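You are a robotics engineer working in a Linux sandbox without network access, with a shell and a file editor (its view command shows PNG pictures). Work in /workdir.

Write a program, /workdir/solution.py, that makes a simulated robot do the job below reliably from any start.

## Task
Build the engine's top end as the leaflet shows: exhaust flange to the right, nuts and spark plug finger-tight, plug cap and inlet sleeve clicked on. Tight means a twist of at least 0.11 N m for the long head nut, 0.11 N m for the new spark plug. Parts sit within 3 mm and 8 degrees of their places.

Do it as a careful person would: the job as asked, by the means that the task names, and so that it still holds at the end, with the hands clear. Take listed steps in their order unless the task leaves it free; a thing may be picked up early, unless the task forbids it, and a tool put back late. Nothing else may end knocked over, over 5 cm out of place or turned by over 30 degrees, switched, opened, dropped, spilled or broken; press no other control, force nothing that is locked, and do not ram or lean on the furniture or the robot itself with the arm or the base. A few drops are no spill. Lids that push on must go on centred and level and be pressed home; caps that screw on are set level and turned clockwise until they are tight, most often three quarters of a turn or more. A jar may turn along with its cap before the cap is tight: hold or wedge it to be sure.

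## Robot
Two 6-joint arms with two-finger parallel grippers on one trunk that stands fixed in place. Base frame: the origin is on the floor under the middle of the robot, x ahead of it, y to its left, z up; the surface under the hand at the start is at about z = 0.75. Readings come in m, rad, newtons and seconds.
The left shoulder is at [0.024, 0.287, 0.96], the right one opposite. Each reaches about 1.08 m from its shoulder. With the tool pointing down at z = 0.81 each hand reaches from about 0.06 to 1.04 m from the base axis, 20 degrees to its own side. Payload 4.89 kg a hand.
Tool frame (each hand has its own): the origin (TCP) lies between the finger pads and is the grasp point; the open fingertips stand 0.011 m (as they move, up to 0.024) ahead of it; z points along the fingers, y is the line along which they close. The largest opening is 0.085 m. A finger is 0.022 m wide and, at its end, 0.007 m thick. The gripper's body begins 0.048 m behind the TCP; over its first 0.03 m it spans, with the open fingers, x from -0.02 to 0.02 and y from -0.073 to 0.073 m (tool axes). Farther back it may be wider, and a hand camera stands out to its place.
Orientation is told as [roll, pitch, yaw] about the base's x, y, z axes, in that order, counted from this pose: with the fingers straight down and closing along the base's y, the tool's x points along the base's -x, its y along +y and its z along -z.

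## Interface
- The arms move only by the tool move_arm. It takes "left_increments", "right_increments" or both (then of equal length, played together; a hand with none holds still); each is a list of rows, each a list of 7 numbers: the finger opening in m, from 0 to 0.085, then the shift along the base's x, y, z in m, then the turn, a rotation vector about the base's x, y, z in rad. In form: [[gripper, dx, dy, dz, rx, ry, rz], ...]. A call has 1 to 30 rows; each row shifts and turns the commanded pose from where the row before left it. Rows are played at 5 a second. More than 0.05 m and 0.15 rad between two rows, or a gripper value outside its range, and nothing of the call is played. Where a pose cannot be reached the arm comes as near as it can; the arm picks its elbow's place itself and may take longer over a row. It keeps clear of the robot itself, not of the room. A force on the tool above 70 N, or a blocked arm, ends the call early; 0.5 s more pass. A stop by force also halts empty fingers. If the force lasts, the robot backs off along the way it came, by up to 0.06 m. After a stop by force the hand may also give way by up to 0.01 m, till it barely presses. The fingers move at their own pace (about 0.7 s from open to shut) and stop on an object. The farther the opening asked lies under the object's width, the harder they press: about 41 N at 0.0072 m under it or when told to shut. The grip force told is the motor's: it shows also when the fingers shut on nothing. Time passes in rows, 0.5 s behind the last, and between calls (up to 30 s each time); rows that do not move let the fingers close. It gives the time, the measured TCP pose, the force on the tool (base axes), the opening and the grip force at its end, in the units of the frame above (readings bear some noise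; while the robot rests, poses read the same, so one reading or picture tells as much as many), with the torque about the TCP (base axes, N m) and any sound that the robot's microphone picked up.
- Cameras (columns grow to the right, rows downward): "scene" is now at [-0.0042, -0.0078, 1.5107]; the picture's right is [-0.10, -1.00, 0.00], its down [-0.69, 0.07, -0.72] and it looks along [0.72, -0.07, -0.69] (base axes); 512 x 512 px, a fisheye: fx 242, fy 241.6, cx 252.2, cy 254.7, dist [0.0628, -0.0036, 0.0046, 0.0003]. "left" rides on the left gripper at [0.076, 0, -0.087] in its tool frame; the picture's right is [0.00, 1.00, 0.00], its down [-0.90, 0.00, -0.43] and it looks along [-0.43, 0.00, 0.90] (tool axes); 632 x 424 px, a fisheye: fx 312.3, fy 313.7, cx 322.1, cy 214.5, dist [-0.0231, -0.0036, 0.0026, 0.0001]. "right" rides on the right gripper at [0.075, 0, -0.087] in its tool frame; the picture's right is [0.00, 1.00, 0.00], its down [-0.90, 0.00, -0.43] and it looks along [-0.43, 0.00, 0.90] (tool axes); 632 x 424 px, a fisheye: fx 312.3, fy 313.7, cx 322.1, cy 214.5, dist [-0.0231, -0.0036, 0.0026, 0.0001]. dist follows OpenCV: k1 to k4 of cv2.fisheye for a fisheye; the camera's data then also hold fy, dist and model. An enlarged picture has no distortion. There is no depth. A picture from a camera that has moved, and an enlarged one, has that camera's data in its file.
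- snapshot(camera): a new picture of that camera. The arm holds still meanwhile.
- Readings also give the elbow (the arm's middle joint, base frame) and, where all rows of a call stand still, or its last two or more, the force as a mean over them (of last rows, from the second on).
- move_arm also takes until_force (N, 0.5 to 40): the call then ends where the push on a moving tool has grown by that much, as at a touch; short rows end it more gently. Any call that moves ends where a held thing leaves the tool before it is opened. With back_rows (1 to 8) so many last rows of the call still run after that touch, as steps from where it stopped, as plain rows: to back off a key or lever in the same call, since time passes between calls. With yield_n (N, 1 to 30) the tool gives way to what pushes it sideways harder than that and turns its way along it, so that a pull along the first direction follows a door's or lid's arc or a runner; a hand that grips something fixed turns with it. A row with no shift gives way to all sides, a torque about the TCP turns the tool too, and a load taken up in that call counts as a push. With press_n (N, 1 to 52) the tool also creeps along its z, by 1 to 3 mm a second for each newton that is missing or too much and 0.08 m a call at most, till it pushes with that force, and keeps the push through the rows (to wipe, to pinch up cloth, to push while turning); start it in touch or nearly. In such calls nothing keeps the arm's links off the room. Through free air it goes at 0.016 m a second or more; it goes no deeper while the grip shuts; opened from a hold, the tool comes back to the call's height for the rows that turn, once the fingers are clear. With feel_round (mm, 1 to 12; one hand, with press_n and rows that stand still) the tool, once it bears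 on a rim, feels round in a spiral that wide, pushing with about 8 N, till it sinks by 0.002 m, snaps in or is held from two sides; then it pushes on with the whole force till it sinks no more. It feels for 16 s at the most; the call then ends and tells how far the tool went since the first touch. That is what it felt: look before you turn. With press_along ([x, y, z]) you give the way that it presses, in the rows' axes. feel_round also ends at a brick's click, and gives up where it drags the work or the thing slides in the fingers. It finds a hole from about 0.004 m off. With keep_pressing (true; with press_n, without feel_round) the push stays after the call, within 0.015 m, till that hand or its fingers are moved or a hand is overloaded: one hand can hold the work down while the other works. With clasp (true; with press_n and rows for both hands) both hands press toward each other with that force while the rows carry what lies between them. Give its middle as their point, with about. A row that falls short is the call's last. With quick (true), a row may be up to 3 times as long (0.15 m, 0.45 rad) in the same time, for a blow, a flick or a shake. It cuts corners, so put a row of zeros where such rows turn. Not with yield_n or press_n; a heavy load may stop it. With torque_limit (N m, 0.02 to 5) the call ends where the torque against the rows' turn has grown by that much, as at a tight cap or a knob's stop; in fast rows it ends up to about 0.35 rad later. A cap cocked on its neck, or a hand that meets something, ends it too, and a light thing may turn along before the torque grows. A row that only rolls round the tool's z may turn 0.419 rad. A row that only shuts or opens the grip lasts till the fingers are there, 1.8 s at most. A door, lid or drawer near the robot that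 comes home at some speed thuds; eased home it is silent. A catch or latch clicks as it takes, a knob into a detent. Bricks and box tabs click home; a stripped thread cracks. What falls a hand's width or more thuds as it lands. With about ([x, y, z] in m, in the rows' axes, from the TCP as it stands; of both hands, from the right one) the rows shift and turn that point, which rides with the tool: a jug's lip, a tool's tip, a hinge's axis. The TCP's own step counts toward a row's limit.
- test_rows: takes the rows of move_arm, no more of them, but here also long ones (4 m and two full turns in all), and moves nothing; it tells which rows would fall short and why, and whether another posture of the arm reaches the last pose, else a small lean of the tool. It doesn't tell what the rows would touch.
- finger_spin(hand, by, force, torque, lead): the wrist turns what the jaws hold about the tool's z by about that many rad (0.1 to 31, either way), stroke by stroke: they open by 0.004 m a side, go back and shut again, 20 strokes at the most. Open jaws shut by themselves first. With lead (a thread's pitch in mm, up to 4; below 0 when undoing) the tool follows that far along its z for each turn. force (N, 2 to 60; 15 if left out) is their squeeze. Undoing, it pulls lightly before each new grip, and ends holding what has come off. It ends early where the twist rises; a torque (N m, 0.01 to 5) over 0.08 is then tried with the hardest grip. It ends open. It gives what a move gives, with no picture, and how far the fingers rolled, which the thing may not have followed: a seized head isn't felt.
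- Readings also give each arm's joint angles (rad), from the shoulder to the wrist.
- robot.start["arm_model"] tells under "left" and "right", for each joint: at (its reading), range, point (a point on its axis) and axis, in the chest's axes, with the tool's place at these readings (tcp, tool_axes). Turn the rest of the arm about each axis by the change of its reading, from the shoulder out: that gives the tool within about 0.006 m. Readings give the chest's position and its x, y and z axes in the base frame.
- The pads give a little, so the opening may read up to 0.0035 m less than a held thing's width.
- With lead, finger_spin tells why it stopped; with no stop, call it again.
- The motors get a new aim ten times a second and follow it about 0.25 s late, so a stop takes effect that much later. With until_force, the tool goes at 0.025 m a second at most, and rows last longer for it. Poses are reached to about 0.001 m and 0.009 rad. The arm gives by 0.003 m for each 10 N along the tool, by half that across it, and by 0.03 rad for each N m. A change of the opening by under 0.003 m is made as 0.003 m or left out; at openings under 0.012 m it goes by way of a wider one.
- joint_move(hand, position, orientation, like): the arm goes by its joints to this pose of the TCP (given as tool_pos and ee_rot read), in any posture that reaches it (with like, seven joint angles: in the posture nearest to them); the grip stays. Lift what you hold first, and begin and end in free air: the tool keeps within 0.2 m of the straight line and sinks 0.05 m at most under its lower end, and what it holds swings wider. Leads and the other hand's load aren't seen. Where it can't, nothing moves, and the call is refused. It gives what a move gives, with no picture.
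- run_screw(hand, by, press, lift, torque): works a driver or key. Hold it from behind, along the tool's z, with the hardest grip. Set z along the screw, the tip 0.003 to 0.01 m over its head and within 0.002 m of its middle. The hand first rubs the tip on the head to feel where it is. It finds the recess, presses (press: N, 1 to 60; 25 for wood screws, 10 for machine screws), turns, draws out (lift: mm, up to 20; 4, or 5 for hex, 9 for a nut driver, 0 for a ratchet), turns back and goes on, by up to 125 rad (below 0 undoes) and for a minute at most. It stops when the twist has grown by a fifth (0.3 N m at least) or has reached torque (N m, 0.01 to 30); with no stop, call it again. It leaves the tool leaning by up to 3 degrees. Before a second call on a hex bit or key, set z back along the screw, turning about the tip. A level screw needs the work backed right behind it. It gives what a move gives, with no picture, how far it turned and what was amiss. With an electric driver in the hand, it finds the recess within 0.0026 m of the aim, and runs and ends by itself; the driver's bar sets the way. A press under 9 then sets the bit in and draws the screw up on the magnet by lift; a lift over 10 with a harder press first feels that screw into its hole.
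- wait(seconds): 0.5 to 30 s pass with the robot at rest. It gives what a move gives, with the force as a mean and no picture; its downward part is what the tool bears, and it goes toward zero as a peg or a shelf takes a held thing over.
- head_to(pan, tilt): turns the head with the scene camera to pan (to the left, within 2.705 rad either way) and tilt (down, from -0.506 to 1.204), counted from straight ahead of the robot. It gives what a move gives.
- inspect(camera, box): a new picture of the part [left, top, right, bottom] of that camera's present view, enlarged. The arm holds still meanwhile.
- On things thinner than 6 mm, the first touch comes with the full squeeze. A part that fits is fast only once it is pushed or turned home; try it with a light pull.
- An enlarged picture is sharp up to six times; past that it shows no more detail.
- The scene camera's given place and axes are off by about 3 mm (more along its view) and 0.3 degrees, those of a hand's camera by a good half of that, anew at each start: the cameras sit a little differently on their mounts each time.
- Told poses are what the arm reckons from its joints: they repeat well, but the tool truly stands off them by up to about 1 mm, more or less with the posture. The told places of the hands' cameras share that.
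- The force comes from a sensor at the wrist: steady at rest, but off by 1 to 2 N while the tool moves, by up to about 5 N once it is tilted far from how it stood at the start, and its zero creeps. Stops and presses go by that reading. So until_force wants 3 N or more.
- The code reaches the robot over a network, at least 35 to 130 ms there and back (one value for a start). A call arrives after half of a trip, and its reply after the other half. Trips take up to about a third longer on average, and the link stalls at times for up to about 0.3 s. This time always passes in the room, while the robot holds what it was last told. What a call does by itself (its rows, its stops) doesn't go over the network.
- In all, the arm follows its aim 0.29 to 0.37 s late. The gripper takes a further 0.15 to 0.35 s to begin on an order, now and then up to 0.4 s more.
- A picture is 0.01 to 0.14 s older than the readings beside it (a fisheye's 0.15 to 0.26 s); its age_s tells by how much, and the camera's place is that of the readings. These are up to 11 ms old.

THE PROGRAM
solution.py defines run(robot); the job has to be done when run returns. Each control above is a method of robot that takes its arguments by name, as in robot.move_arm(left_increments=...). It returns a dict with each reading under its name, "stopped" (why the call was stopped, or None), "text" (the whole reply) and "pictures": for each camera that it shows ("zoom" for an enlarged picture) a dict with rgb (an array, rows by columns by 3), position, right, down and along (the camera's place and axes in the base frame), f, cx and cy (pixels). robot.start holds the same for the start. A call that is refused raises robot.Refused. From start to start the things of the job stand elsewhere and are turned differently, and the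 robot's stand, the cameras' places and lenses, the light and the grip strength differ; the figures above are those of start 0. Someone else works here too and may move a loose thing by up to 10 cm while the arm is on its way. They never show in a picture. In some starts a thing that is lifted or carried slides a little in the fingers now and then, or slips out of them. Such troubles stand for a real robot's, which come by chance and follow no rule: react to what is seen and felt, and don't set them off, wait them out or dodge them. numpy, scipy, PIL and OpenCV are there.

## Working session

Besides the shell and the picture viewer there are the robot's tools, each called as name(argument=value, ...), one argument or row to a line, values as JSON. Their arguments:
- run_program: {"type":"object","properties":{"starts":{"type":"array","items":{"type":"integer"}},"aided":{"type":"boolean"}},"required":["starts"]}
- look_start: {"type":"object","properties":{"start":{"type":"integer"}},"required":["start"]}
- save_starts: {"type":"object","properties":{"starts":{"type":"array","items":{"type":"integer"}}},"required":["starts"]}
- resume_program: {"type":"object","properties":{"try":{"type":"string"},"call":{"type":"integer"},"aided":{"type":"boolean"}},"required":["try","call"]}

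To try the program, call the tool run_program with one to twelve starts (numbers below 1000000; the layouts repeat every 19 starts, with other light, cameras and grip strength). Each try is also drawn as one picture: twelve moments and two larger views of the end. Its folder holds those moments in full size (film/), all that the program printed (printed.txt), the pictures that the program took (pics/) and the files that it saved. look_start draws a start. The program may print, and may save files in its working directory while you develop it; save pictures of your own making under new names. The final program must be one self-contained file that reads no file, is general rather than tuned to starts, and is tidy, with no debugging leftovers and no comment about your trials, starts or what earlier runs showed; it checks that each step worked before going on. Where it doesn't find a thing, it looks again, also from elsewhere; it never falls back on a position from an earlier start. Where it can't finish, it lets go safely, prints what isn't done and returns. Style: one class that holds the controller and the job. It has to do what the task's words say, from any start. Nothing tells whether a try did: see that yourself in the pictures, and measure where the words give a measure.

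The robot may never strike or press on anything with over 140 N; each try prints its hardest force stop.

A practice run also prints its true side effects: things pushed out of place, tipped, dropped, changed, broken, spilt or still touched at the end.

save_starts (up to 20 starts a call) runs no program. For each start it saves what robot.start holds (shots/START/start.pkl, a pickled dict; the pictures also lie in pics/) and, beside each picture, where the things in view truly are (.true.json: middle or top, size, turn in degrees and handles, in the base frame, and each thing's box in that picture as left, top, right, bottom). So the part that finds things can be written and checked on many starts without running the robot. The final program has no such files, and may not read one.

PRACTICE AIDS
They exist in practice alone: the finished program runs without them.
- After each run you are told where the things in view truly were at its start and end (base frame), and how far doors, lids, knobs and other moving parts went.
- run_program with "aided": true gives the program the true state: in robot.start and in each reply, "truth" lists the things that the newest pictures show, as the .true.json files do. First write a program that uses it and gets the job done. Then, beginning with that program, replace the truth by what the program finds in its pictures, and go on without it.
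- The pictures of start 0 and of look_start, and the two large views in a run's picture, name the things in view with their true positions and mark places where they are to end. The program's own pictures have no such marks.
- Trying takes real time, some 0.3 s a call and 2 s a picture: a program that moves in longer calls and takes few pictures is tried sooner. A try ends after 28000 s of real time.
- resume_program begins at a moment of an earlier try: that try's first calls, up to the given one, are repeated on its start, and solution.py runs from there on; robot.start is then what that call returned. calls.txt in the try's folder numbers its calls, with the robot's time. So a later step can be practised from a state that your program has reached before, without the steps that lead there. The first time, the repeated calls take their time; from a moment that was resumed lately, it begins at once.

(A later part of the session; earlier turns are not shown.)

```bash
cd /workdir && cat src/b_space.py src/d_control.py
```

```text
# ---------------------------------------------------------------- room for the hand

def box(pose, low, high):
    """A box given by two corners (mm) in a pose, as (middle, axes, half sizes)."""
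    low, high = np.array(low) * MM, np.array(high) * MM
    return carry(pose, (low + high) / 2), pose[:3, :3], (high - low) / 2


def box_distances(points, boxes):
    """Signed distances, points by boxes."""
    middle, axes, half = (np.array(column) for column in zip(*boxes))
    out = abs(np.einsum("pbi,bij->pbj", points[:, None] - middle, axes)) - half
    return np.linalg.norm(np.maximum(out, 0), axis=-1) + np.minimum(out.max(-1), 0)


def clearance(balls, boxes):
    return float((box_distances(balls[:, :3], boxes) - balls[:, 3:]).min())


def tip_reach(opening):
    """How far the fingertips stand ahead of the TCP."""
    return float(np.interp(opening / MM, [0, 12, 25, 40, 60, 85], [24.3, 24.3, 23.8, 22.5, 18.7, 11.0])) * MM


def hand_balls(opening):
    """The gripper with its camera as balls (x, y, z, radius) in the tool frame."""
    half, tip = opening / 2 / MM, tip_reach(opening) / MM
    balls = [(0, 0, -118, 39), (0, 0, -155, 39), (0, 0, -195, 41), (-42, 0, -92, 17), (-42, 0, -108, 17),
             (82, 0, -97, 21), (55, 0, -114, 10), (0, 0, -68, 22)]
    for side in (-1, 1):
        for x in (-7.5, 0, 7.5):
            balls += [(x, side * (half + 3.5), tip - back, 3.5) for back in (3.5, 9, 16, 24, 32)]
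        for x in (-5, 5):
            balls += [(x, side * (half + 7), tip - back, 6.5) for back in (12, 22, 32)]
            balls += [(x, side * (half + out), tip - 45, 10) for out in (9, 22)]
            balls += [(x, side * (half / 2 + 38), tip / 2 - 57, 11), (x, side * 64, -68 - half / 3, 11)]
        balls += [(0, side * 20, -48, 20), (0, side * 30, -80, 21)]
    return np.array(balls) * MM


def finger_boxes(opening):
    """The fingers and their links in the tool frame, for what they hide from the camera."""
    half, tip = opening / 2 / MM, tip_reach(opening) / MM
    return [box(frame(), (-x, min(side * inner, side * outer), tip - far), (x, max(side * inner, side * outer), tip - near))
            for side in (-1, 1) for x, inner, outer, near, far in
            ((11.5, half + 0.6, half + 8, 0, 40), (9, half + 6, half + 14, 5, 40), (20, half + 1, half + 50, 36, 110))]


def unhidden(edges, eye, inside):
    """The edges from which the way to the eye does not pass through a solid."""
    steps = np.geomspace(0.8, 130, 36) * MM
    points = edges[:, None, :3] + unit(eye - edges[:, :3])[:, None] * steps[:, None]
    return edges[~inside(points.reshape(-1, 3)).reshape(len(edges), -1).any(1)]


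class TopEndBuilder:
    """Drives the two arms and does the job."""

    def __init__(self, robot):
        self.robot = robot
        self.reading = robot.start
        self.arms = {hand: self.read_arm(hand) for hand in HANDS}
        self.fixtures = {}
        self.loose = []
        self.fitted = []

    # ------------------------------------------------------------ readings and arm geometry

    def read_arm(self, hand):
        model = self.reading["arm_model"][hand]
        point, across = np.array(model["point"]), np.array(model["axis"][1])
        wrist = point[5] + np.array(model["axis"][5]) * ((point[6] - point[5]) @ model["axis"][5])
        picture = self.reading["pictures"][hand]
        view = make_view(picture)
        return SimpleNamespace(
            base=point[0] + self.reading["chest position"], side=(point[4] - point[5]) @ across,
            upper=np.linalg.norm(np.cross(point[3] - point[0], across)),
            fore=np.linalg.norm(np.cross(point[4] - point[3], across)),
            knuckle=np.linalg.norm(wrist - point[5]), length=np.linalg.norm(wrist - model["tcp"]),
            aim=self.tool(hand), opening=WIDE_OPEN, held=None, engine=None,
            lens=view, mount=inverse(self.tool(hand)) @ view.pose, correction=frame())

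    def tool(self, hand):
        axes = Rotation.from_euler("xyz", self.reading[hand + "_ee_rot"]).as_matrix() @ np.diag([-1.0, 1.0, -1.0])
        return frame(self.reading[hand + "_tool_pos"], axes)

    def gap(self, hand):
        return self.reading[hand + "_finger_gap"]

    def force(self, hand):
        return np.array(self.reading[hand + "_force"])

    def wrist_axes(self, hand, position, along):
        """The wrist's middle, the elbow's axis and the axis about which the tool swings."""
        arm = self.arms[hand]
        wrist = position - arm.length * along
        out = wrist[:2] - arm.base[:2]
        bearing = np.arctan2(out[1], out[0]) + np.arcsin(np.clip(arm.side / np.linalg.norm(out), -1, 1))
        across = heading(bearing + np.pi / 2)
        return wrist, across, unit(np.cross(along, across))

    def roll(self, hand, pose):
        """The turn of the last joint at a tool pose."""
        _, _, hinge = self.wrist_axes(hand, pose[:3, 3], pose[:3, 2])
        return float(np.arctan2(-pose[:3, 1] @ hinge, -pose[:3, 0] @ hinge))

    def rolled(self, hand, position, along, roll):
        """The tool pose with this place, direction and turn of the last joint."""
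        _, _, hinge = self.wrist_axes(hand, position, along)
        x = turn(-along * roll) @ -hinge
        return frame(position, np.column_stack([x, np.cross(along, x), along]))

    def arm_balls(self, hand, pose):
        """Wrist and forearm as balls in the base frame; None where the pose is out of reach."""
        arm = self.arms[hand]
        wrist, across, hinge = self.wrist_axes(hand, pose[:3, 3], pose[:3, 2])
        knuckle = wrist - arm.knuckle * hinge
        end = knuckle + arm.side * across
        span = np.linalg.norm(end - arm.base)
        awkward = abs(pose[:3, 2] @ across) > 0.9 or pose[:3, 2] @ np.cross(across, UP) < -0.62
        if awkward or not 0.2 < span < arm.upper + arm.fore - 0.006 or abs(self.roll(hand, pose)) > ROLL_LIMIT:
            return None
        reach = (end - arm.base) / span
        foot = (span ** 2 + arm.upper ** 2 - arm.fore ** 2) / (2 * span)
        elbow = arm.base + foot * reach + np.sqrt(arm.upper ** 2 - foot ** 2) * np.cross(reach, across)
        return np.array([[*wrist, 0.058], [*knuckle, 0.062], [*(knuckle + end) / 2, 0.06],
                         *[[*(end + share * (elbow - end)), 0.075] for share in (0, 0.15, 0.3, 0.5, 0.75, 1)]])

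    def room(self, hand, pose, boxes, opening=None, load=None):
        """How far arm, hand and load (balls in the tool frame) keep from the boxes; -1 if out of reach."""
        limbs = self.arm_balls(hand, pose)
        if limbs is None:
            return -1.0
        balls = hand_balls(self.arms[hand].opening if opening is None else opening)
        if load is not None:
            balls = np.vstack([balls, load])
        return clearance(np.vstack([limbs, np.column_stack([carry(pose, balls[:, :3]), balls[:, 3]])]), boxes)

    # ------------------------------------------------------------ moving

    def play(self, hand, poses, **options):
        """Play tool poses as rows. Gives the reason if the arm was stopped early."""
        arm = self.arms[hand]
        for first in range(0, len(poses), 30):
            chain = [arm.aim, *poses[first:first + 30]]
            rows = [[arm.opening, *(b[:3, 3] - a[:3, 3]).tolist(), *turn_between(a[:3, :3], b[:3, :3]).tolist()]
                    for a, b in zip(chain, chain[1:])]
            self.reading = self.robot.move_arm(**{hand + "_increments": rows}, **options)
            arm.aim = chain[-1]
            if self.reading["stopped"] or "press_n" in options:
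                arm.aim = self.tool(hand)
            if self.reading["stopped"]:
                return self.reading["stopped"]
        return None

    def path(self, hand, start, goal, pace=0.04):
        """Poses along a straight line, eased at both ends, with the last joint inside its range."""
        tip = swing(start[:3, 2], goal[:3, 2])
        first, last = self.roll(hand, start), self.roll(hand, goal)
        shift = goal[:3, 3] - start[:3, 3]
        count = int(max(1, 1.5 * np.linalg.norm(shift) / pace, 1.5 * (np.linalg.norm(tip) + abs(last - first)) / 0.14))
        while True:
            shares = np.linspace(0, 1, count + 2)[1:]
            poses = [self.rolled(hand, start[:3, 3] + s * shift, turn(s * tip) @ start[:3, 2], first + s * (last - first))
                     for s in shares ** 2 * (3 - 2 * shares)]
            if all(np.linalg.norm(turn_between(a[:3, :3], b[:3, :3])) < 0.148 for a, b in zip([start, *poses], poses)):
                return poses
            count += 1 + count // 8

    def glide(self, hand, *goals, pace=0.04):
        """Go through the goals in straight lines and come to rest."""
        poses = [self.arms[hand].aim]
        for goal in goals:
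            poses += self.path(hand, poses[-1], goal, pace)
        stopped = self.play(hand, poses[1:] + [poses[-1]])
        if stopped:
            raise Setback(f"the {hand} arm {stopped}")

    def travel(self, hand, goal):
        """Rise, cross at the lowest height that is clear of everything, and sink to the goal."""
        arm = self.arms[hand]
        start, boxes = arm.aim, self.obstacles()
        load = None if arm.held is None else load_balls(arm.held)
        lowest = max(start[2, 3], goal[2, 3])
        best = None
        for height, back in itertools.product(lowest + np.arange(0, 0.26, 0.025), (0, 0.08)):
            ends = [frame([*pose[:2, 3], height], pose[:3, :3]) for pose in (start, goal)]
            stops = [ends[0], shifted(ends[0], [-back, 0, 0]), shifted(ends[1], [-back, 0, 0]), ends[1]] if back else ends
            crossing = [pose for a, b in zip(stops, stops[1:]) for pose in self.path(hand, a, b, 0.025)]
            room = min(self.room(hand, pose, boxes, load=load) for pose in crossing)
            if best is None or room > best[0] + 0.002:
                best = room, stops
            if room > 0.012:
                break
        if best[0] < -0.005:
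            raise Setback(f"no clear way for the {hand} hand")
        stops = [pose for pose, before in zip([*best[1], goal], [start, *best[1]]) if not np.allclose(pose, before, atol=1e-4)]
        self.glide(hand, *stops, pace=0.045 if arm.held is None else 0.03)

    def settle(self, hand, goal):
        """Reach a pose closely. The arm ignores very small steps, so each correction comes from above."""
        arm = self.arms[hand]
        self.glide(hand, goal, pace=0.015)
        for _ in range(3):
            miss = goal[:3, 3] - self.tool(hand)[:3, 3]
            twist = turn_between(self.tool(hand)[:3, :3], goal[:3, :3])
            if np.linalg.norm(miss[:2]) < 0.3 * MM and abs(miss[2]) < 0.6 * MM and np.linalg.norm(twist) < 0.005:
                return
            arm.aim = frame(goal[:3, 3] - 0.8 * miss, turn(-0.8 * twist) @ goal[:3, :3])
            self.play(hand, [shifted(goal, 3 * MM * UP), goal, goal])

    def feel(self, hand, by, force, step=2 * MM):
        """Shift the tool until the push on it grows by force. Tells whether it was stopped."""
        start, count = self.arms[hand].aim, int(np.ceil(np.linalg.norm(by) / step))
        return self.play(hand, [shifted(start, np.asarray(by) * k / count) for k in range(1, count + 1)], until_force=force) is not None

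    def set_jaws(self, hand, opening):
        arm = self.arms[hand]
        arm.opening = float(np.clip(opening, 0, WIDE_OPEN))
        self.play(hand, [arm.aim] * 3)

    def park(self, hand):
        base = self.arms[hand].base
        goal = downward([0.42, 0.8 * base[1], BENCH_HEIGHT + 0.33], np.pi)
        if not np.allclose(self.arms[hand].aim, goal, atol=0.01):
            self.travel(hand, goal)

    def take_over(self, hand):
        """Clear the bench for one hand by parking the other."""
        self.park(HANDS[1 - HANDS.index(hand)])

    # ------------------------------------------------------------ taking pictures

    def camera(self, hand, pose):
        """The hand's camera as it would be at a tool pose."""
        arm = self.arms[hand]
        return SimpleNamespace(**{**vars(arm.lens), "pose": pose @ arm.mount @ arm.correction})

    def look(self, hand, point, radius):
        """An enlarged picture of the surroundings of a point, from where the hand stands."""
        tool = self.tool(hand)
        lens = self.camera(hand, tool)
        middle = project(lens, point)
        half = max(lens.focal[0] * np.arctan(radius / np.linalg.norm(point - lens.pose[:3, 3])), 45)
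        size = np.array(lens.image.shape[1::-1])
        low = np.clip(middle - half, 0, size - 60)
        high = np.clip(middle + half, low + 60, size)
        self.reading = self.robot.inspect(camera=hand, box=[int(v) for v in (*low, *high)])
        view = make_view(self.reading["pictures"]["zoom"])
        view.pose = view.pose @ self.arms[hand].correction
        view.tool, view.gap = self.tool(hand), self.gap(hand)
        return view

    def viewpoint(self, hand, point, distance, slant=0.15, side=None):
        """A tool pose from which the camera sees a point freely, about slant off the vertical.

        side is the wished heading from the point to the camera.
        """
        arm, boxes = self.arms[hand], self.obstacles()
        tall = [b for b in boxes if box_distances(point[None], [b])[0, 0] > 0.02]
        wish = yaw_of(arm.aim) if side is None else side
        options = itertools.product(wish + np.radians([0, 30, -30, 60, -60, 90, -90, 135, -135, 180]),
                                    slant + np.array([0, 0.2, 0.4]), (0, -0.25, 0.25, 0.5), (1, 1.3))
        costs = lambda o: abs(o[0] - wish) * (0.15 if side is None else 0.6) + 2 * (o[1] - slant) + abs(o[2]) + o[3]
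        for yaw, off, lean, farther in sorted(options, key=costs):
            if not -0.02 < off - lean < 0.56:
                continue
            eye = point + distance * farther * (np.cos(off) * UP + np.sin(off) * heading(yaw))
            pose = downward((0, 0, 0), yaw, lean)
            pose = shifted(pose, eye - (pose @ arm.mount)[:3, 3])
            sight = point + np.outer(np.linspace(0.05, 1, 20), eye - point)
            if self.room(hand, pose, boxes) > 0.015 and box_distances(sight, tall).min() > 0.008:
                return pose
        return None

    def look_from_above(self, hand, point, radius, distance, slant=0.15, side=None):
        pose = self.viewpoint(hand, point, distance, slant, side)
        if pose is None:
            return None
        self.travel(hand, pose)
        return self.look(hand, point, radius)
```

```bash
cd /workdir && cat dev/xlib.py dev/t.py dev/m_engine.py dev/m_parts.py dev/mont.py truth.py
```

```text
import numpy as np, cv2, pickle, os
from scipy.spatial.transform import Rotation as Rot
R0=np.diag([-1.,1.,-1.])
def ori(yaw=0,pitch=0,roll=0):
    return Rot.from_euler('z',yaw).as_matrix()@Rot.from_euler('y',pitch).as_matrix()@Rot.from_euler('x',roll).as_matrix()@R0
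def project(pic,P):
    P=np.atleast_2d(P)-pic['position']
    c=np.stack([P@pic['right'],P@pic['down'],P@pic['along']],1)
    if pic.get('model')=='fisheye':
        r=np.hypot(c[:,0],c[:,1]); th=np.arctan2(r,c[:,2]); k=pic['dist']
        td=th*(1+k[0]*th**2+k[1]*th**4+k[2]*th**6+k[3]*th**8)
        s=td/np.maximum(r,1e-12)
        return np.stack([pic['cx']+pic['f']*c[:,0]*s,pic['cy']+pic['fy']*c[:,1]*s],1)
    return np.stack([pic['cx']+pic['f']*c[:,0]/c[:,2],pic['cy']+pic['f']*c[:,1]/c[:,2]],1)
def ray(pic,uv):
    uv=np.atleast_2d(uv).astype(float)
    x=(uv[:,0]-pic['cx'])/pic['f']; y=(uv[:,1]-pic['cy'])/pic.get('fy',pic['f'])
    if pic.get('model')=='fisheye':
        td=np.hypot(x,y); th=td.copy(); k=pic['dist']
        for _ in range(8): th=td/(1+k[0]*th**2+k[1]*th**4+k[2]*th**6+k[3]*th**8)
        s=np.sin(th)/np.maximum(td,1e-12); c=np.stack([x*s,y*s,np.cos(th)],1)
    else: c=np.stack([x,y,np.ones_like(x)],1)
    c/=np.linalg.norm(c,axis=1,keepdims=True)
    return c@np.stack([pic['right'],pic['down'],pic['along']])
def onplane(pic,uv,z):
    d=ray(pic,uv); return pic['position']+d*((z-pic['position'][2])/d[:,2:3])
class X:
    def __init__(s,robot):
        s.robot=robot; s.r=robot.start; s.g={'left':0.085,'right':0.085}
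        s.cam={}
        for h in ('left','right'):
            pic=robot.start['pictures'].get(h)
            if pic is None: pic=robot.snapshot(camera=h)['pictures'][h]
            p,R=s.pose(h)
            s.cam[h]=(R.T@(pic['position']-p),R.T@np.stack([pic['right'],pic['down'],pic['along']],1),{k:pic[k] for k in ('f','fy','cx','cy','dist','model')})
    def pose(s,h):
        r=s.r
        return np.array(r[h+'_tool_pos']), Rot.from_euler('xyz',r[h+'_ee_rot']).as_matrix()@R0
    def move(s,h,p=None,R=None,g=None,step=0.04,rest=1,**kw):
        p0,Ra=s.pose(h)
        if p is None: p=p0
        if R is None: R=Ra
        if g is not None: s.g[h]=g
        d=np.array(p)-p0; rv=Rot.from_matrix(R@Ra.T).as_rotvec()
        n=int(max(1,np.ceil(np.linalg.norm(d)/step),np.ceil(np.linalg.norm(rv)/0.12)))
        rows=[[s.g[h],*(d/n),*(rv/n)] for _ in range(n)]+[[s.g[h],0,0,0,0,0,0]]*rest
        for i in range(0,len(rows),30):
            s.r=s.robot.move_arm(**{h+'_increments':rows[i:i+30]},**kw)
        if s.r['stopped']: print('STOP',s.r['stopped'])
        return s.r
    def view(s,h):
        p,R=s.pose(h); t,C,k=s.cam[h]; A=R@C
        return dict(k,position=p+R@t,right=A[:,0],down=A[:,1],along=A[:,2])
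    def save(s,name,pic,h=None):
        cv2.imwrite(name+'.png',pic['rgb'][:,:,::-1]); pic=dict(pic)
        if h in ('left','right'): pic['tool']=s.pose(h)
        pickle.dump(pic,open(name+'.pkl','wb'))
    def snap(s,h,name):
        pic=s.robot.snapshot(camera=h)['pictures'][h]; s.save(name,pic,h); return pic
    def zoom(s,h,P,half,name):
        u,v=project(s.view(h),P)[0]
        box=[int(max(0,u-half)),int(max(0,v-half)),int(min(632,u+half)),int(min(424,v+half))]
        r=s.robot.inspect(camera=h,box=box); pic=r['pictures']['zoom']; s.save(name,pic,h); return pic
    def aim(s,h,P,R,dist,ang=0.0):
        t,C,k=s.cam[h]
        d=R@C@np.array([0,np.sin(ang),np.cos(ang)])
        return s.move(h,np.array(P)-d*dist-R@t,R)
import sys,pickle,glob,json,os,time
sys.path.insert(0,'/workdir/dev')
import numpy as np, cv2
from types import SimpleNamespace
from scipy.spatial.transform import Rotation
from mont import mont
np.set_printoptions(precision=4,suppress=True,linewidth=170)
UP=np.array([0,0,1.]); FAINT_EDGE=0.02; EDGE_NOISE=0.0005; MM=0.001
exec(open('/workdir/src/a_geo.py').read())
def mkview(pic):
    v=SimpleNamespace(image=cv2.GaussianBlur(pic['rgb'].astype(np.float32)/255,(0,0),0.7),pose=frame(pic['position'],np.column_stack([pic['right'],pic['down'],pic['along']])),
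      focal=np.array([pic['f'],pic.get('fy',pic['f'])]),centre=np.array([pic['cx'],pic['cy']]),dist=pic.get('dist'))
    if 'tool' in pic: v.tool=frame(*pic['tool'])
    return v
def lv(f): return mkview(pickle.load(open(f+'.pkl','rb')))
def moved(v,d):
    return SimpleNamespace(**{**vars(v),'pose':v.pose@frame(d[:3],turn(d[3:6]))})
def draw(v,edges,s=1,col=(0,255,0),im=None):
    if im is None:
        im=(np.clip(v.image,0,1)*255).astype(np.uint8)[:,:,::-1].copy()
        if s!=1: im=cv2.resize(im,None,fx=s,fy=s,interpolation=cv2.INTER_CUBIC)
    for p in project(v,edges[:,:3]):
        if np.all(abs(p)<5000): cv2.circle(im,tuple(np.round(((p+0.5)*s-0.5)*16).astype(int)),16,col,-1,cv2.LINE_AA,4)
    return im
def ortho(v,pose,half,step,grid=None):
    im=np.nan_to_num(sample(v,project(v,plan_grid(pose,half,step))))[::-1,::-1,::-1]
    im=(np.clip(im,0,1)*255).astype(np.uint8).copy(); n=im.shape[0]
    if grid:
        for k in range(-int(half/grid),int(half/grid)+1):
            p=int(round((n-1)/2-k*grid/step))
            o=im.copy(); cv2.line(o,(p,0),(p,n),(0,255,255),1); cv2.line(o,(0,p),(n,p),(0,255,255),1); im=cv2.addWeighted(o,0.25,im,0.75,0)
            cv2.putText(im,f'{k*grid*1000:.0f}',(p+1,n-4),0,0.35,(0,255,255),1); cv2.putText(im,f'{k*grid*1000:.0f}',(1,p-2),0,0.35,(0,255,255),1)
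    return im
from t import *
D0=dict(bx0=-0.108,bx1=0.077,by=0.095,bz=0.005,pitch=0.033,sr=0.004,top=0.1545,tr=0.003,pz=0.1095,pr=0.0245,sx=-0.083,sz=0.055,sr1=0.011,sr2=0.0135,dz=0.049,dw=0.045)
names=list(D0)
def model(D,eye,level):
    b=outline([(D['bx0'],-D['by']),(D['bx1'],-D['by']),(D['bx1'],D['by']),(D['bx0'],D['by'])],D['bz'],count=24)
    if level==0: return b
    e=[b,ring(D['pr'],D['pz'],shade=-1,count=48),ring(D['sr1'],D['sz'],D['sx'],shade=1),ring(D['sr2'],D['sz'],D['sx'])]
    w=D['dw']; e.append(outline([(-w,-w),(w,-w),(w,w),(-w,w)],D['dz'],shade=-1,count=16,trim=0.012))
    for sx in(-1,1):
        for sy in(-1,1):
            e.append(flanks(eye,D['sr'],0.10,0.135,sx*D['pitch'],sy*D['pitch'],shade=1))
            e.append(ring(D['tr'],D['top'],sx*D['pitch'],sy*D['pitch'],count=16))
    return np.vstack(e)
def run(views,free=True):
    x0=np.zeros(10+len(names)); x0[6:9]=[0.775,-0.069,0.75]; x0[10:]=list(D0.values())
    for level,reaches in [(0,[.008,.005,.003,.002]),(1,[.003,.002,.0015,.001,.0007,.0005,.0005])]:
        def scene(d):
            x=x0+d; D=dict(zip(names,x[10:])); T=upright(x[6:9],x[9])
            out=[]
            for v in views:
                v=moved(v,x[:6]); out.append((v,placed(T,model(D,carry(inverse(T),v.pose[:3,3]),level))))
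            return out
        sp=[.002]*3+[.004]*3+[.005,.005,1e-6,.01]+[.003 if free else 1e-7]*len(names)
        if level==0: sp[13]=1e-6
        d,q=fit_edges(scene,sp,reaches); sc=scene(d); x0=x0+d
        print(q,x0[:6]*1000,x0[6:10]); 
    print({n:round(float(v)*1000,2) for n,v in zip(names,x0[10:])})
    return x0,sc
if __name__=='__main__':
    x,sc=run([lv(f'/workdir/runs/004_start0/e{k}') for k in range(11)])
    mont([draw(*sc[k]) for k in (0,4,10)],3,632)
    x2,sc=run([lv(f'/workdir/runs/004_start0/le{k}') for k in range(4)])
    pickle.dump({'right':x[:6],'left':x2[:6]},open('/tmp/cal0.pkl','wb'))
from t import *
cal=pickle.load(open('/tmp/cal0.pkl','rb'))
def sq(w): return [(-w,-w),(w,-w),(w,w),(-w,w)]
Q=[(1,1),(-1,1),(-1,-1),(1,-1)]
def fitpart(files,hand,T0,D0,model,fixed=(),reaches=(.003,.002,.0015,.001,.0007,.0005,.0004),zfree=1e-6):
    views=[moved(lv('/workdir/runs/004_start0/'+f),cal[hand]) for f in files]
    names=list(D0); n=len(views)
    def scene(d):
        D=dict(zip(names,np.array(list(D0.values()))*MM+d[4+3*n:])); T=frame(T0[:3,3]+d[:3],turn(UP*d[3])@T0[:3,:3]); out=[]
        for i,v in enumerate(views):
            v=SimpleNamespace(**{**vars(v),'pose':shifted(v.pose,d[4+3*i:7+3*i])})
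            out.append((v,placed(T,model(SimpleNamespace(**D),carry(inverse(T),v.pose[:3,3])))))
        return out
    d,q=fit_edges(scene,[.003,.003,zfree,.03]+[.0002]*3*n+[1e-7 if k in fixed else .001 for k in names],reaches)
    print(files[0],round(q,2),T0[:3,3]+d[:3],d[3],d[4:4+3*n]*1000); print('   ',{k:round(float(D0[k]+x*1000),2) for k,x in zip(names,d[4+3*n:])})
    return [draw(*s) for s in scene(d)]
if __name__=='__main__':
    ims=[]
    gas=lambda D,e:np.vstack([outline(sq(D.w),D.z,trim=.012),ring(D.bore,D.z)]+[ring(D.h,D.z,a*D.p,b*D.p,count=16) for a,b in Q])
    ims+=fitpart(['gg0','gg1'],'left',upright([.805,.265,.762]),dict(w=45,z=1.5,bore=28.5,h=6.5,p=32.5),gas,fixed=['w'])[:1]
    ims+=fitpart(['cg0','cg1','cg2'],'left',upright([.682,.265,.762]),dict(w=45,z=1.5,bore=28,h=5,p=32.5),gas,fixed=['w'])[:1]
    bar=lambda D,e:np.vstack([outline(sq(D.w),D.z,trim=.012,shade=-1),ring(D.bore,D.z),ring(D.b2,D.z2,shade=1)]+[ring(D.h,D.z,a*D.p,b*D.p,count=16,shade=1) for a,b in Q]+[placed(lying([D.fx,0,D.fz],0),ring(D.fr))])
    ims+=fitpart(['barrel0','barrel1','barrel2'],'left',upright([.6875,.121,.75],np.radians(-142))@frame([-.007,0,0]),dict(w=45,z=70,bore=31,b2=28,z2=67,h=6.5,p=32.5,fx=66,fz=32,fr=16),bar,reaches=(.005,.003,.002,.0015,.001,.0007,.0005))[:2]
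    hd=lambda D,e:np.vstack([outline(sq(D.w),D.z,trim=.015),ring(D.bore,D.z3,shade=1),ring(D.b2,D.z3)]+[ring(r,D.z2,a*D.p,b*D.p,count=16) for a,b in Q for r in(D.h,D.h2)])
    ims+=fitpart(['head0','head1','head2'],'left',upright([.855,.105,.75],np.radians(160)),dict(w=52,z=12,z2=14,z3=16,bore=7.5,b2=12,h=4.7,h2=10.5,p=32.5),hd)[:2]
    mont(ims,3,632)
import sys,cv2,numpy as np
def mont(files,cols=3,size=632,out='/tmp/m.png',flip=False):
    ims=[]
    for f in files:
        im=cv2.imread(f) if isinstance(f,str) else f
        if im is None: continue
        if flip: im=im[::-1,::-1]
        s=size/max(im.shape[:2]); im=cv2.resize(im,None,fx=s,fy=s,interpolation=cv2.INTER_AREA)
        c=np.zeros((size,size,3),np.uint8); c[:im.shape[0],:im.shape[1]]=im[:size,:size]
        if isinstance(f,str): cv2.putText(c,f.split('/')[-1][:-4],(4,16),0,0.55,(0,255,255),2)
        ims.append(c)
    while len(ims)%cols: ims.append(ims[0]*0)
    cv2.imwrite(out,np.vstack([np.hstack(ims[i:i+cols]) for i in range(0,len(ims),cols)]))
if __name__=='__main__':
    mont(sys.argv[3:],int(sys.argv[1]),int(sys.argv[2]))
import json,glob,sys
def truth(s):
    out={}
    for c in ('scene','left','right'):
        for t in json.load(open(f'shots/{s}/pics/000_{c}.true.json'))['things']:
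            out[(t['name'],tuple(t['centre']))]=t
    return sorted(out.values(),key=lambda t:t['name'])
if __name__=='__main__':
    import pickle
    for s in range(19):
        d=pickle.load(open(f'shots/{s}/start.pkl','rb'))
        print('---',s,d['left_tool_pos'],d['right_tool_pos'],d['head pan, tilt'],d['chest position'])
        for t in truth(s): print('  ',t['name'],t['centre'],t['size'],t['yaw'],t['tilt'])
```

View /workdir/start0/pics/000_scene.png

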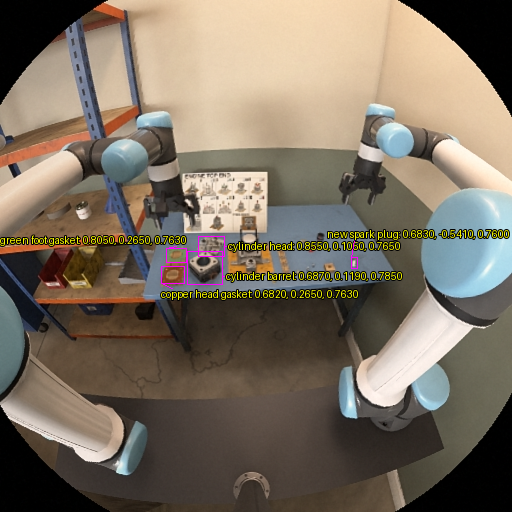

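```bash
cd /workdir && ls runs/*/ | head -150; python3 truth.py | head -120
```

```text
runs/002_start0/:
calls.txt
film
film.png
leaf_r.pkl
leaf_r.png
leaf_scene.pkl
leaf_scene.png
leaf_z0.pkl
leaf_z0.png
leaf_z1.pkl
leaf_z1.png
leaf_z2.pkl
leaf_z2.png
leaf_z3.pkl
leaf_z3.png
leaf_z4.pkl
leaf_z4.png
leaf_z5.pkl
leaf_z5.png
pics
printed.txt
solution.py

runs/003_start0/:
barrel.pkl
barrel.png
block.pkl
block.png
calls.txt
cap.pkl
cap.png
cg.pkl
cg.png
dowel.pkl
dowel.png
e0.pkl
e0.png
e0z.pkl
e0z.png
e1.pkl
e1.png
e1z.pkl
e1z.png
e2.pkl
e2.png
e2z.pkl
e2z.png
film
film.png
gg.pkl
gg.png
head.pkl
head.png
l0.pkl
l0.png
leaf0.pkl
leaf0.png
leaf1.pkl
leaf1.png
nut.pkl
nut.png
pics
plug.pkl
plug.png
printed.txt
sleeve.pkl
sleeve.png
solution.py
wash.pkl
wash.png

runs/004_start0/:
barrel0.pkl
barrel0.png
barrel1.pkl
barrel1.png
barrel2.pkl
barrel2.png
block0.pkl
block0.png
block1.pkl
block1.png
block2.pkl
block2.png
calls.txt
cap0.pkl
cap0.png
cap1.pkl
cap1.png
cap2.pkl
cap2.png
cg0.pkl
cg0.png
cg1.pkl
cg1.png
cg2.pkl
cg2.png
dowel0.pkl
dowel0.png
dowel1.pkl
dowel1.png
dowel2.pkl
dowel2.png
e0.pkl
e0.png
e1.pkl
e1.png
e10.pkl
e10.png
e2.pkl
e2.png
e3.pkl
e3.png
e4.pkl
e4.png
e5.pkl
e5.png
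e6.pkl
e6.png
e7.pkl
e7.png
e8.pkl
e8.png
e9.pkl
e9.png
f0.pkl
f0.png
f12.pkl
f12.png
f25.pkl
f25.png
f40.pkl
f40.png
f60.pkl
f60.png
film
film.png
gg0.pkl
gg0.png
gg1.pkl
gg1.png
head0.pkl
head0.png
head1.pkl
head1.png
head2.pkl
head2.png
le0.pkl
le0.png
--- 0 [0.539, 0.1538, 1.1236] [0.5966, -0.4029, 1.1389] [-0.096, 0.766] [-0.0, -0.0001, 0.9601]
   copper head gasket [0.682, 0.265, 0.763] [0.09, 0.09, 0.002] -90.0 0
   cylinder barrel [0.687, 0.119, 0.785] [0.118, 0.104, 0.07] -142.0 0
   cylinder head [0.855, 0.105, 0.765] [0.104, 0.104, 0.03] 160.0 0
   green foot gasket [0.805, 0.265, 0.763] [0.09, 0.09, 0.002] -90.0 0
   head washer [0.743, -0.218, 0.763] [0.019, 0.019, 0.002] -90.0 0
   head washer [0.651, -0.218, 0.763] [0.019, 0.019, 0.002] -90.0 0
   head washer [0.697, -0.218, 0.763] [0.019, 0.019, 0.002] -90.0 0
   head washer [0.789, -0.218, 0.763] [0.019, 0.019, 0.002] -90.0 0
   hollow dowel [0.664, -0.312, 0.758] [0.012, 0.012, 0.016] -89.0 0
   hollow dowel [0.685, -0.345, 0.758] [0.012, 0.012, 0.016] 71.0 0
   long head nut [0.622, -0.158, 0.756] [0.015, 0.013, 0.024] 84.0 90
   long head nut [0.646, -0.271, 0.756] [0.015, 0.013, 0.024] 130.0 90
   long head nut [0.85, -0.34, 0.756] [0.015, 0.013, 0.024] 0.0 90
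   long head nut [0.819, -0.275, 0.756] [0.015, 0.013, 0.024] 53.0 90
   new spark plug [0.683, -0.541, 0.76] [0.024, 0.021, 0.066] -117.0 90
   red plug cap [0.788, -0.367, 0.76] [0.02, 0.02, 0.046] -49.0 90
--- 1 [0.5393, 0.1527, 1.0962] [0.6418, -0.3418, 1.0694] [-0.065, 0.759] [0.0001, 0.0, 0.9602]
   copper head gasket [0.682, 0.265, 0.763] [0.09, 0.09, 0.002] -90.0 0
   cylinder barrel [0.673, 0.119, 0.785] [0.118, 0.104, 0.07] -89.0 0
   cylinder head [0.828, 0.123, 0.765] [0.104, 0.104, 0.03] 75.0 0
   green foot gasket [0.801, 0.263, 0.763] [0.09, 0.09, 0.002] -90.0 0
   head washer [0.743, -0.218, 0.763] [0.019, 0.019, 0.002] -90.0 0
   head washer [0.651, -0.218, 0.763] [0.019, 0.019, 0.002] -90.0 0
   head washer [0.697, -0.218, 0.763] [0.019, 0.019, 0.002] -90.0 0
   head washer [0.789, -0.218, 0.763] [0.019, 0.019, 0.002] -90.0 0
   hollow dowel [0.73, -0.28, 0.758] [0.012, 0.012, 0.016] -70.0 0
   hollow dowel [0.634, 0.019, 0.758] [0.012, 0.012, 0.016] -2.0 0
   long head nut [0.659, -0.317, 0.756] [0.015, 0.013, 0.024] -148.0 90
   long head nut [0.627, -0.143, 0.756] [0.015, 0.013, 0.024] -45.0 90
   long head nut [0.875, -0.275, 0.756] [0.015, 0.013, 0.024] 49.0 90
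   long head nut [0.615, -0.264, 0.756] [0.015, 0.013, 0.024] 47.0 90
   new spark plug [0.628, -0.434, 0.76] [0.024, 0.021, 0.066] 174.0 90
   red plug cap [0.785, -0.304, 0.76] [0.02, 0.02, 0.046] -82.0 90
--- 2 [0.5184, 0.2142, 1.1329] [0.5675, -0.3764, 1.1197] [-0.047, 0.761] [0.0001, -0.0001, 0.96]
   copper head gasket [0.682, 0.265, 0.763] [0.09, 0.09, 0.002] -90.0 0
   cylinder barrel [0.685, 0.099, 0.785] [0.118, 0.104, 0.07] -50.0 0
   cylinder head [0.859, 0.142, 0.765] [0.104, 0.104, 0.03] 7.0 0
   green foot gasket [0.805, 0.265, 0.763] [0.09, 0.09, 0.002] -90.0 0
   head washer [0.743, -0.218, 0.763] [0.019, 0.019, 0.002] -90.0 0
   head washer [0.651, -0.218, 0.763] [0.019, 0.019, 0.002] -90.0 0
   head washer [0.697, -0.218, 0.763] [0.019, 0.019, 0.002] -90.0 0
   head washer [0.789, -0.218, 0.763] [0.019, 0.019, 0.002] -90.0 0
   hollow dowel [0.643, -0.517, 0.758] [0.012, 0.012, 0.016] 116.0 0
   hollow dowel [0.72, -0.322, 0.758] [0.012, 0.012, 0.016] 1.0 0
   inlet sleeve [0.776, -0.326, 0.766] [0.037, 0.037, 0.032] 3.0 0
   long head nut [0.677, -0.313, 0.756] [0.015, 0.013, 0.024] -111.0 90
   long head nut [0.651, -0.268, 0.756] [0.015, 0.013, 0.024] -167.0 90
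   long head nut [0.751, -0.257, 0.756] [0.015, 0.013, 0.024] 58.0 90
   new spark plug [0.717, -0.387, 0.76] [0.024, 0.021, 0.066] -171.0 90
   red plug cap [0.831, -0.3, 0.76] [0.02, 0.02, 0.046] -61.0 90
--- 3 [0.5486, 0.1157, 1.0951] [0.4752, -0.2974, 1.1536] [-0.124, 0.752] [-0.0, -0.0001, 0.96]
   copper head gasket [0.682, 0.265, 0.763] [0.09, 0.09, 0.002] -90.0 0
   cylinder barrel [0.686, 0.088, 0.785] [0.118, 0.104, 0.07] -126.0 0
   cylinder head [0.853, 0.102, 0.765] [0.104, 0.104, 0.03] 85.0 0
   green foot gasket [0.805, 0.265, 0.763] [0.09, 0.09, 0.002] -90.0 0
   head washer [0.743, -0.218, 0.763] [0.019, 0.019, 0.002] -90.0 0
   head washer [0.651, -0.218, 0.763] [0.019, 0.019, 0.002] -90.0 0
   head washer [0.697, -0.218, 0.763] [0.019, 0.019, 0.002] -90.0 0
   head washer [0.789, -0.218, 0.763] [0.019, 0.019, 0.002] -90.0 0
   hollow dowel [0.857, -0.552, 0.758] [0.012, 0.012, 0.016] 167.0 0
   inlet sleeve [0.803, -0.492, 0.766] [0.037, 0.037, 0.032] -160.0 0
   long head nut [0.657, -0.17, 0.756] [0.015, 0.013, 0.024] 69.0 90
   long head nut [0.694, -0.26, 0.762] [0.015, 0.013, 0.024] -86.0 0
   long head nut [0.887, -0.272, 0.756] [0.015, 0.013, 0.024] -53.0 90
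   long head nut [0.825, -0.266, 0.756] [0.015, 0.013, 0.024] 132.0 90
   new spark plug [0.66, -0.41, 0.789] [0.024, 0.021, 0.066] -90.0 0
   red plug cap [0.898, -0.329, 0.76] [0.02, 0.02, 0.046] 120.0 90
--- 4 [0.5455, 0.1295, 1.1415] [0.607, -0.4769, 1.1203] [-0.295, 0.929] [0.0, 0.0, 0.9598]
   copper head gasket [0.683, 0.214, 0.763] [0.09, 0.09, 0.002] -89.0 0
   cylinder barrel [0.697, 0.062, 0.785] [0.118, 0.104, 0.07] -75.0 0
   cylinder head [0.84, 0.075, 0.765] [0.104, 0.104, 0.03] 1.0 0
   green foot gasket [0.805, 0.215, 0.763] [0.09, 0.09, 0.002] -90.0 0
   head washer [0.743, -0.268, 0.763] [0.019, 0.019, 0.002] -90.0 0
   head washer [0.651, -0.268, 0.763] [0.019, 0.019, 0.002] -90.0 0
   head washer [0.693, -0.268, 0.763] [0.019, 0.019, 0.002] -92.0 0
   head washer [0.789, -0.268, 0.763] [0.019, 0.019, 0.002] -90.0 0
   hollow dowel [0.773, -0.449, 0.758] [0.012, 0.012, 0.016] -127.0 0
   hollow dowel [0.841, -0.271, 0.758] [0.012, 0.012, 0.016] 63.0 0
   long head nut [0.66, -0.374, 0.756] [0.015, 0.013, 0.024] -165.0 90
   long head nut [0.722, -0.333, 0.762] [0.015, 0.013, 0.024] -82.0 0
   long head nut [0.842, -0.315, 0.756] [0.015, 0.013, 0.024] -44.0 90
   long head nut [0.79, -0.363, 0.756] [0.015, 0.013, 0.024] -98.0 90
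   new spark plug [0.711, -0.436, 0.76] [0.024, 0.021, 0.066] -88.0 95
   red plug cap [0.885, -0.395, 0.76] [0.02, 0.02, 0.046] -5.0 90
--- 5 [0.5416, 0.1469, 1.1369] [0.5975, -0.3694, 1.0843] [-0.133, 0.752] [0.0002, 0.0, 0.96]
   copper head gasket [0.682, 0.215, 0.763] [0.09, 0.09, 0.002] -90.0 0
   cylinder barrel [0.69, 0.047, 0.785] [0.118, 0.104, 0.07] -94.0 0
   cylinder head [0.839, 0.05, 0.765] [0.104, 0.104, 0.03] -19.0 0
   green foot gasket [0.805, 0.215, 0.763] [0.09, 0.09, 0.002] -90.0 0
   head washer [0.743, -0.268, 0.763] [0.019, 0.019, 0.002] -90.0 0
   head washer [0.651, -0.268, 0.763] [0.019, 0.019, 0.002] -90.0 0
   head washer [0.697, -0.268, 0.763] [0.019, 0.019, 0.002] -90.0 0
   head washer [0.789, -0.268, 0.763] [0.019, 0.019, 0.002] -90.0 0
   hollow dowel [0.857, -0.312, 0.758] [0.012, 0.012, 0.016] -47.0 0
   hollow dowel [0.655, -0.514, 0.758] [0.012, 0.012, 0.016] 158.0 0
   long head nut [0.635, -0.188, 0.756] [0.015, 0.013, 0.024] -81.0 90
   long head nut [0.838, -0.402, 0.756] [0.015, 0.013, 0.024] 163.0 90
   long head nut [0.888, -0.209, 0.756] [0.015, 0.013, 0.024] -26.0 90
   long head nut [0.753, -0.362, 0.756] [0.015, 0.013, 0.024] -139.0 90
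   new spark plug [0.629, -0.438, 0.76] [0.024, 0.021, 0.066] 136.0 90
   red plug cap [0.693, -0.332, 0.76] [0.02, 0.02, 0.046] -167.0 90
--- 6 [0.5207, 0.2076, 1.1039] [0.4688, -0.3071, 1.1389] [-0.206, 0.805] [0.0001, 0.0, 0.9599]
   copper head gasket [0.685, 0.265, 0.763] [0.09, 0.09, 0.002] -92.0 0
   cylinder barrel [0.677, 0.128, 0.785] [0.118, 0.104, 0.07] -111.0 0
   cylinder head [0.855, 0.087, 0.765] [0.104, 0.104, 0.03] -27.0 0
   green foot gasket [0.805, 0.265, 0.763] [0.09, 0.09, 0.002] -90.0 0
   head washer [0.743, -0.218, 0.763] [0.019, 0.019, 0.002] -90.0 0
   head washer [0.651, -0.218, 0.763] [0.019, 0.019, 0.002] -90.0 0
   head washer [0.697, -0.218, 0.763] [0.019, 0.019, 0.002] -90.0 0
   head washer [0.789, -0.218, 0.763] [0.019, 0.019, 0.002] -90.0 0
   hollow dowel [0.809, -0.435, 0.758] [0.012, 0.012, 0.016] 126.0 0
   inlet sleeve [0.923, -0.4, 0.766] [0.037, 0.037, 0.032] 138.0 0
   long head nut [0.631, -0.338, 0.756] [0.015, 0.013, 0.024] -24.0 90
   long head nut [0.787, -0.385, 0.756] [0.015, 0.013, 0.024] -91.0 90
   long head nut [0.91, -0.182, 0.756] [0.015, 0.013, 0.024] -122.0 90
   long head nut [0.706, -0.288, 0.756] [0.015, 0.013, 0.024] -100.0 90
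   new spark plug [0.709, -0.447, 0.76] [0.024, 0.021, 0.066] -80.0 90
   red plug cap [0.864, -0.287, 0.76] [0.02, 0.02, 0.046] 104.0 90
--- 7 [0.4687, 0.0741, 1.1507] [0.6088, -0.4507, 1.0836] [-0.171, 0.745] [-0.0, 0.0001, 0.96]
```

```bash
cd /workdir/dev && R=../runs/004_start0 && python3 mont.py 4 480 $R/e0.png $R/e4.png $R/head0.png $R/barrel1.png $R/cg0.png $R/gg0.png $R/wash0.png $R/nut0.png $R/dowel1.png $R/plug0.png $R/cap0.png $R/sleeve1.png
```

```text
(no output)
```

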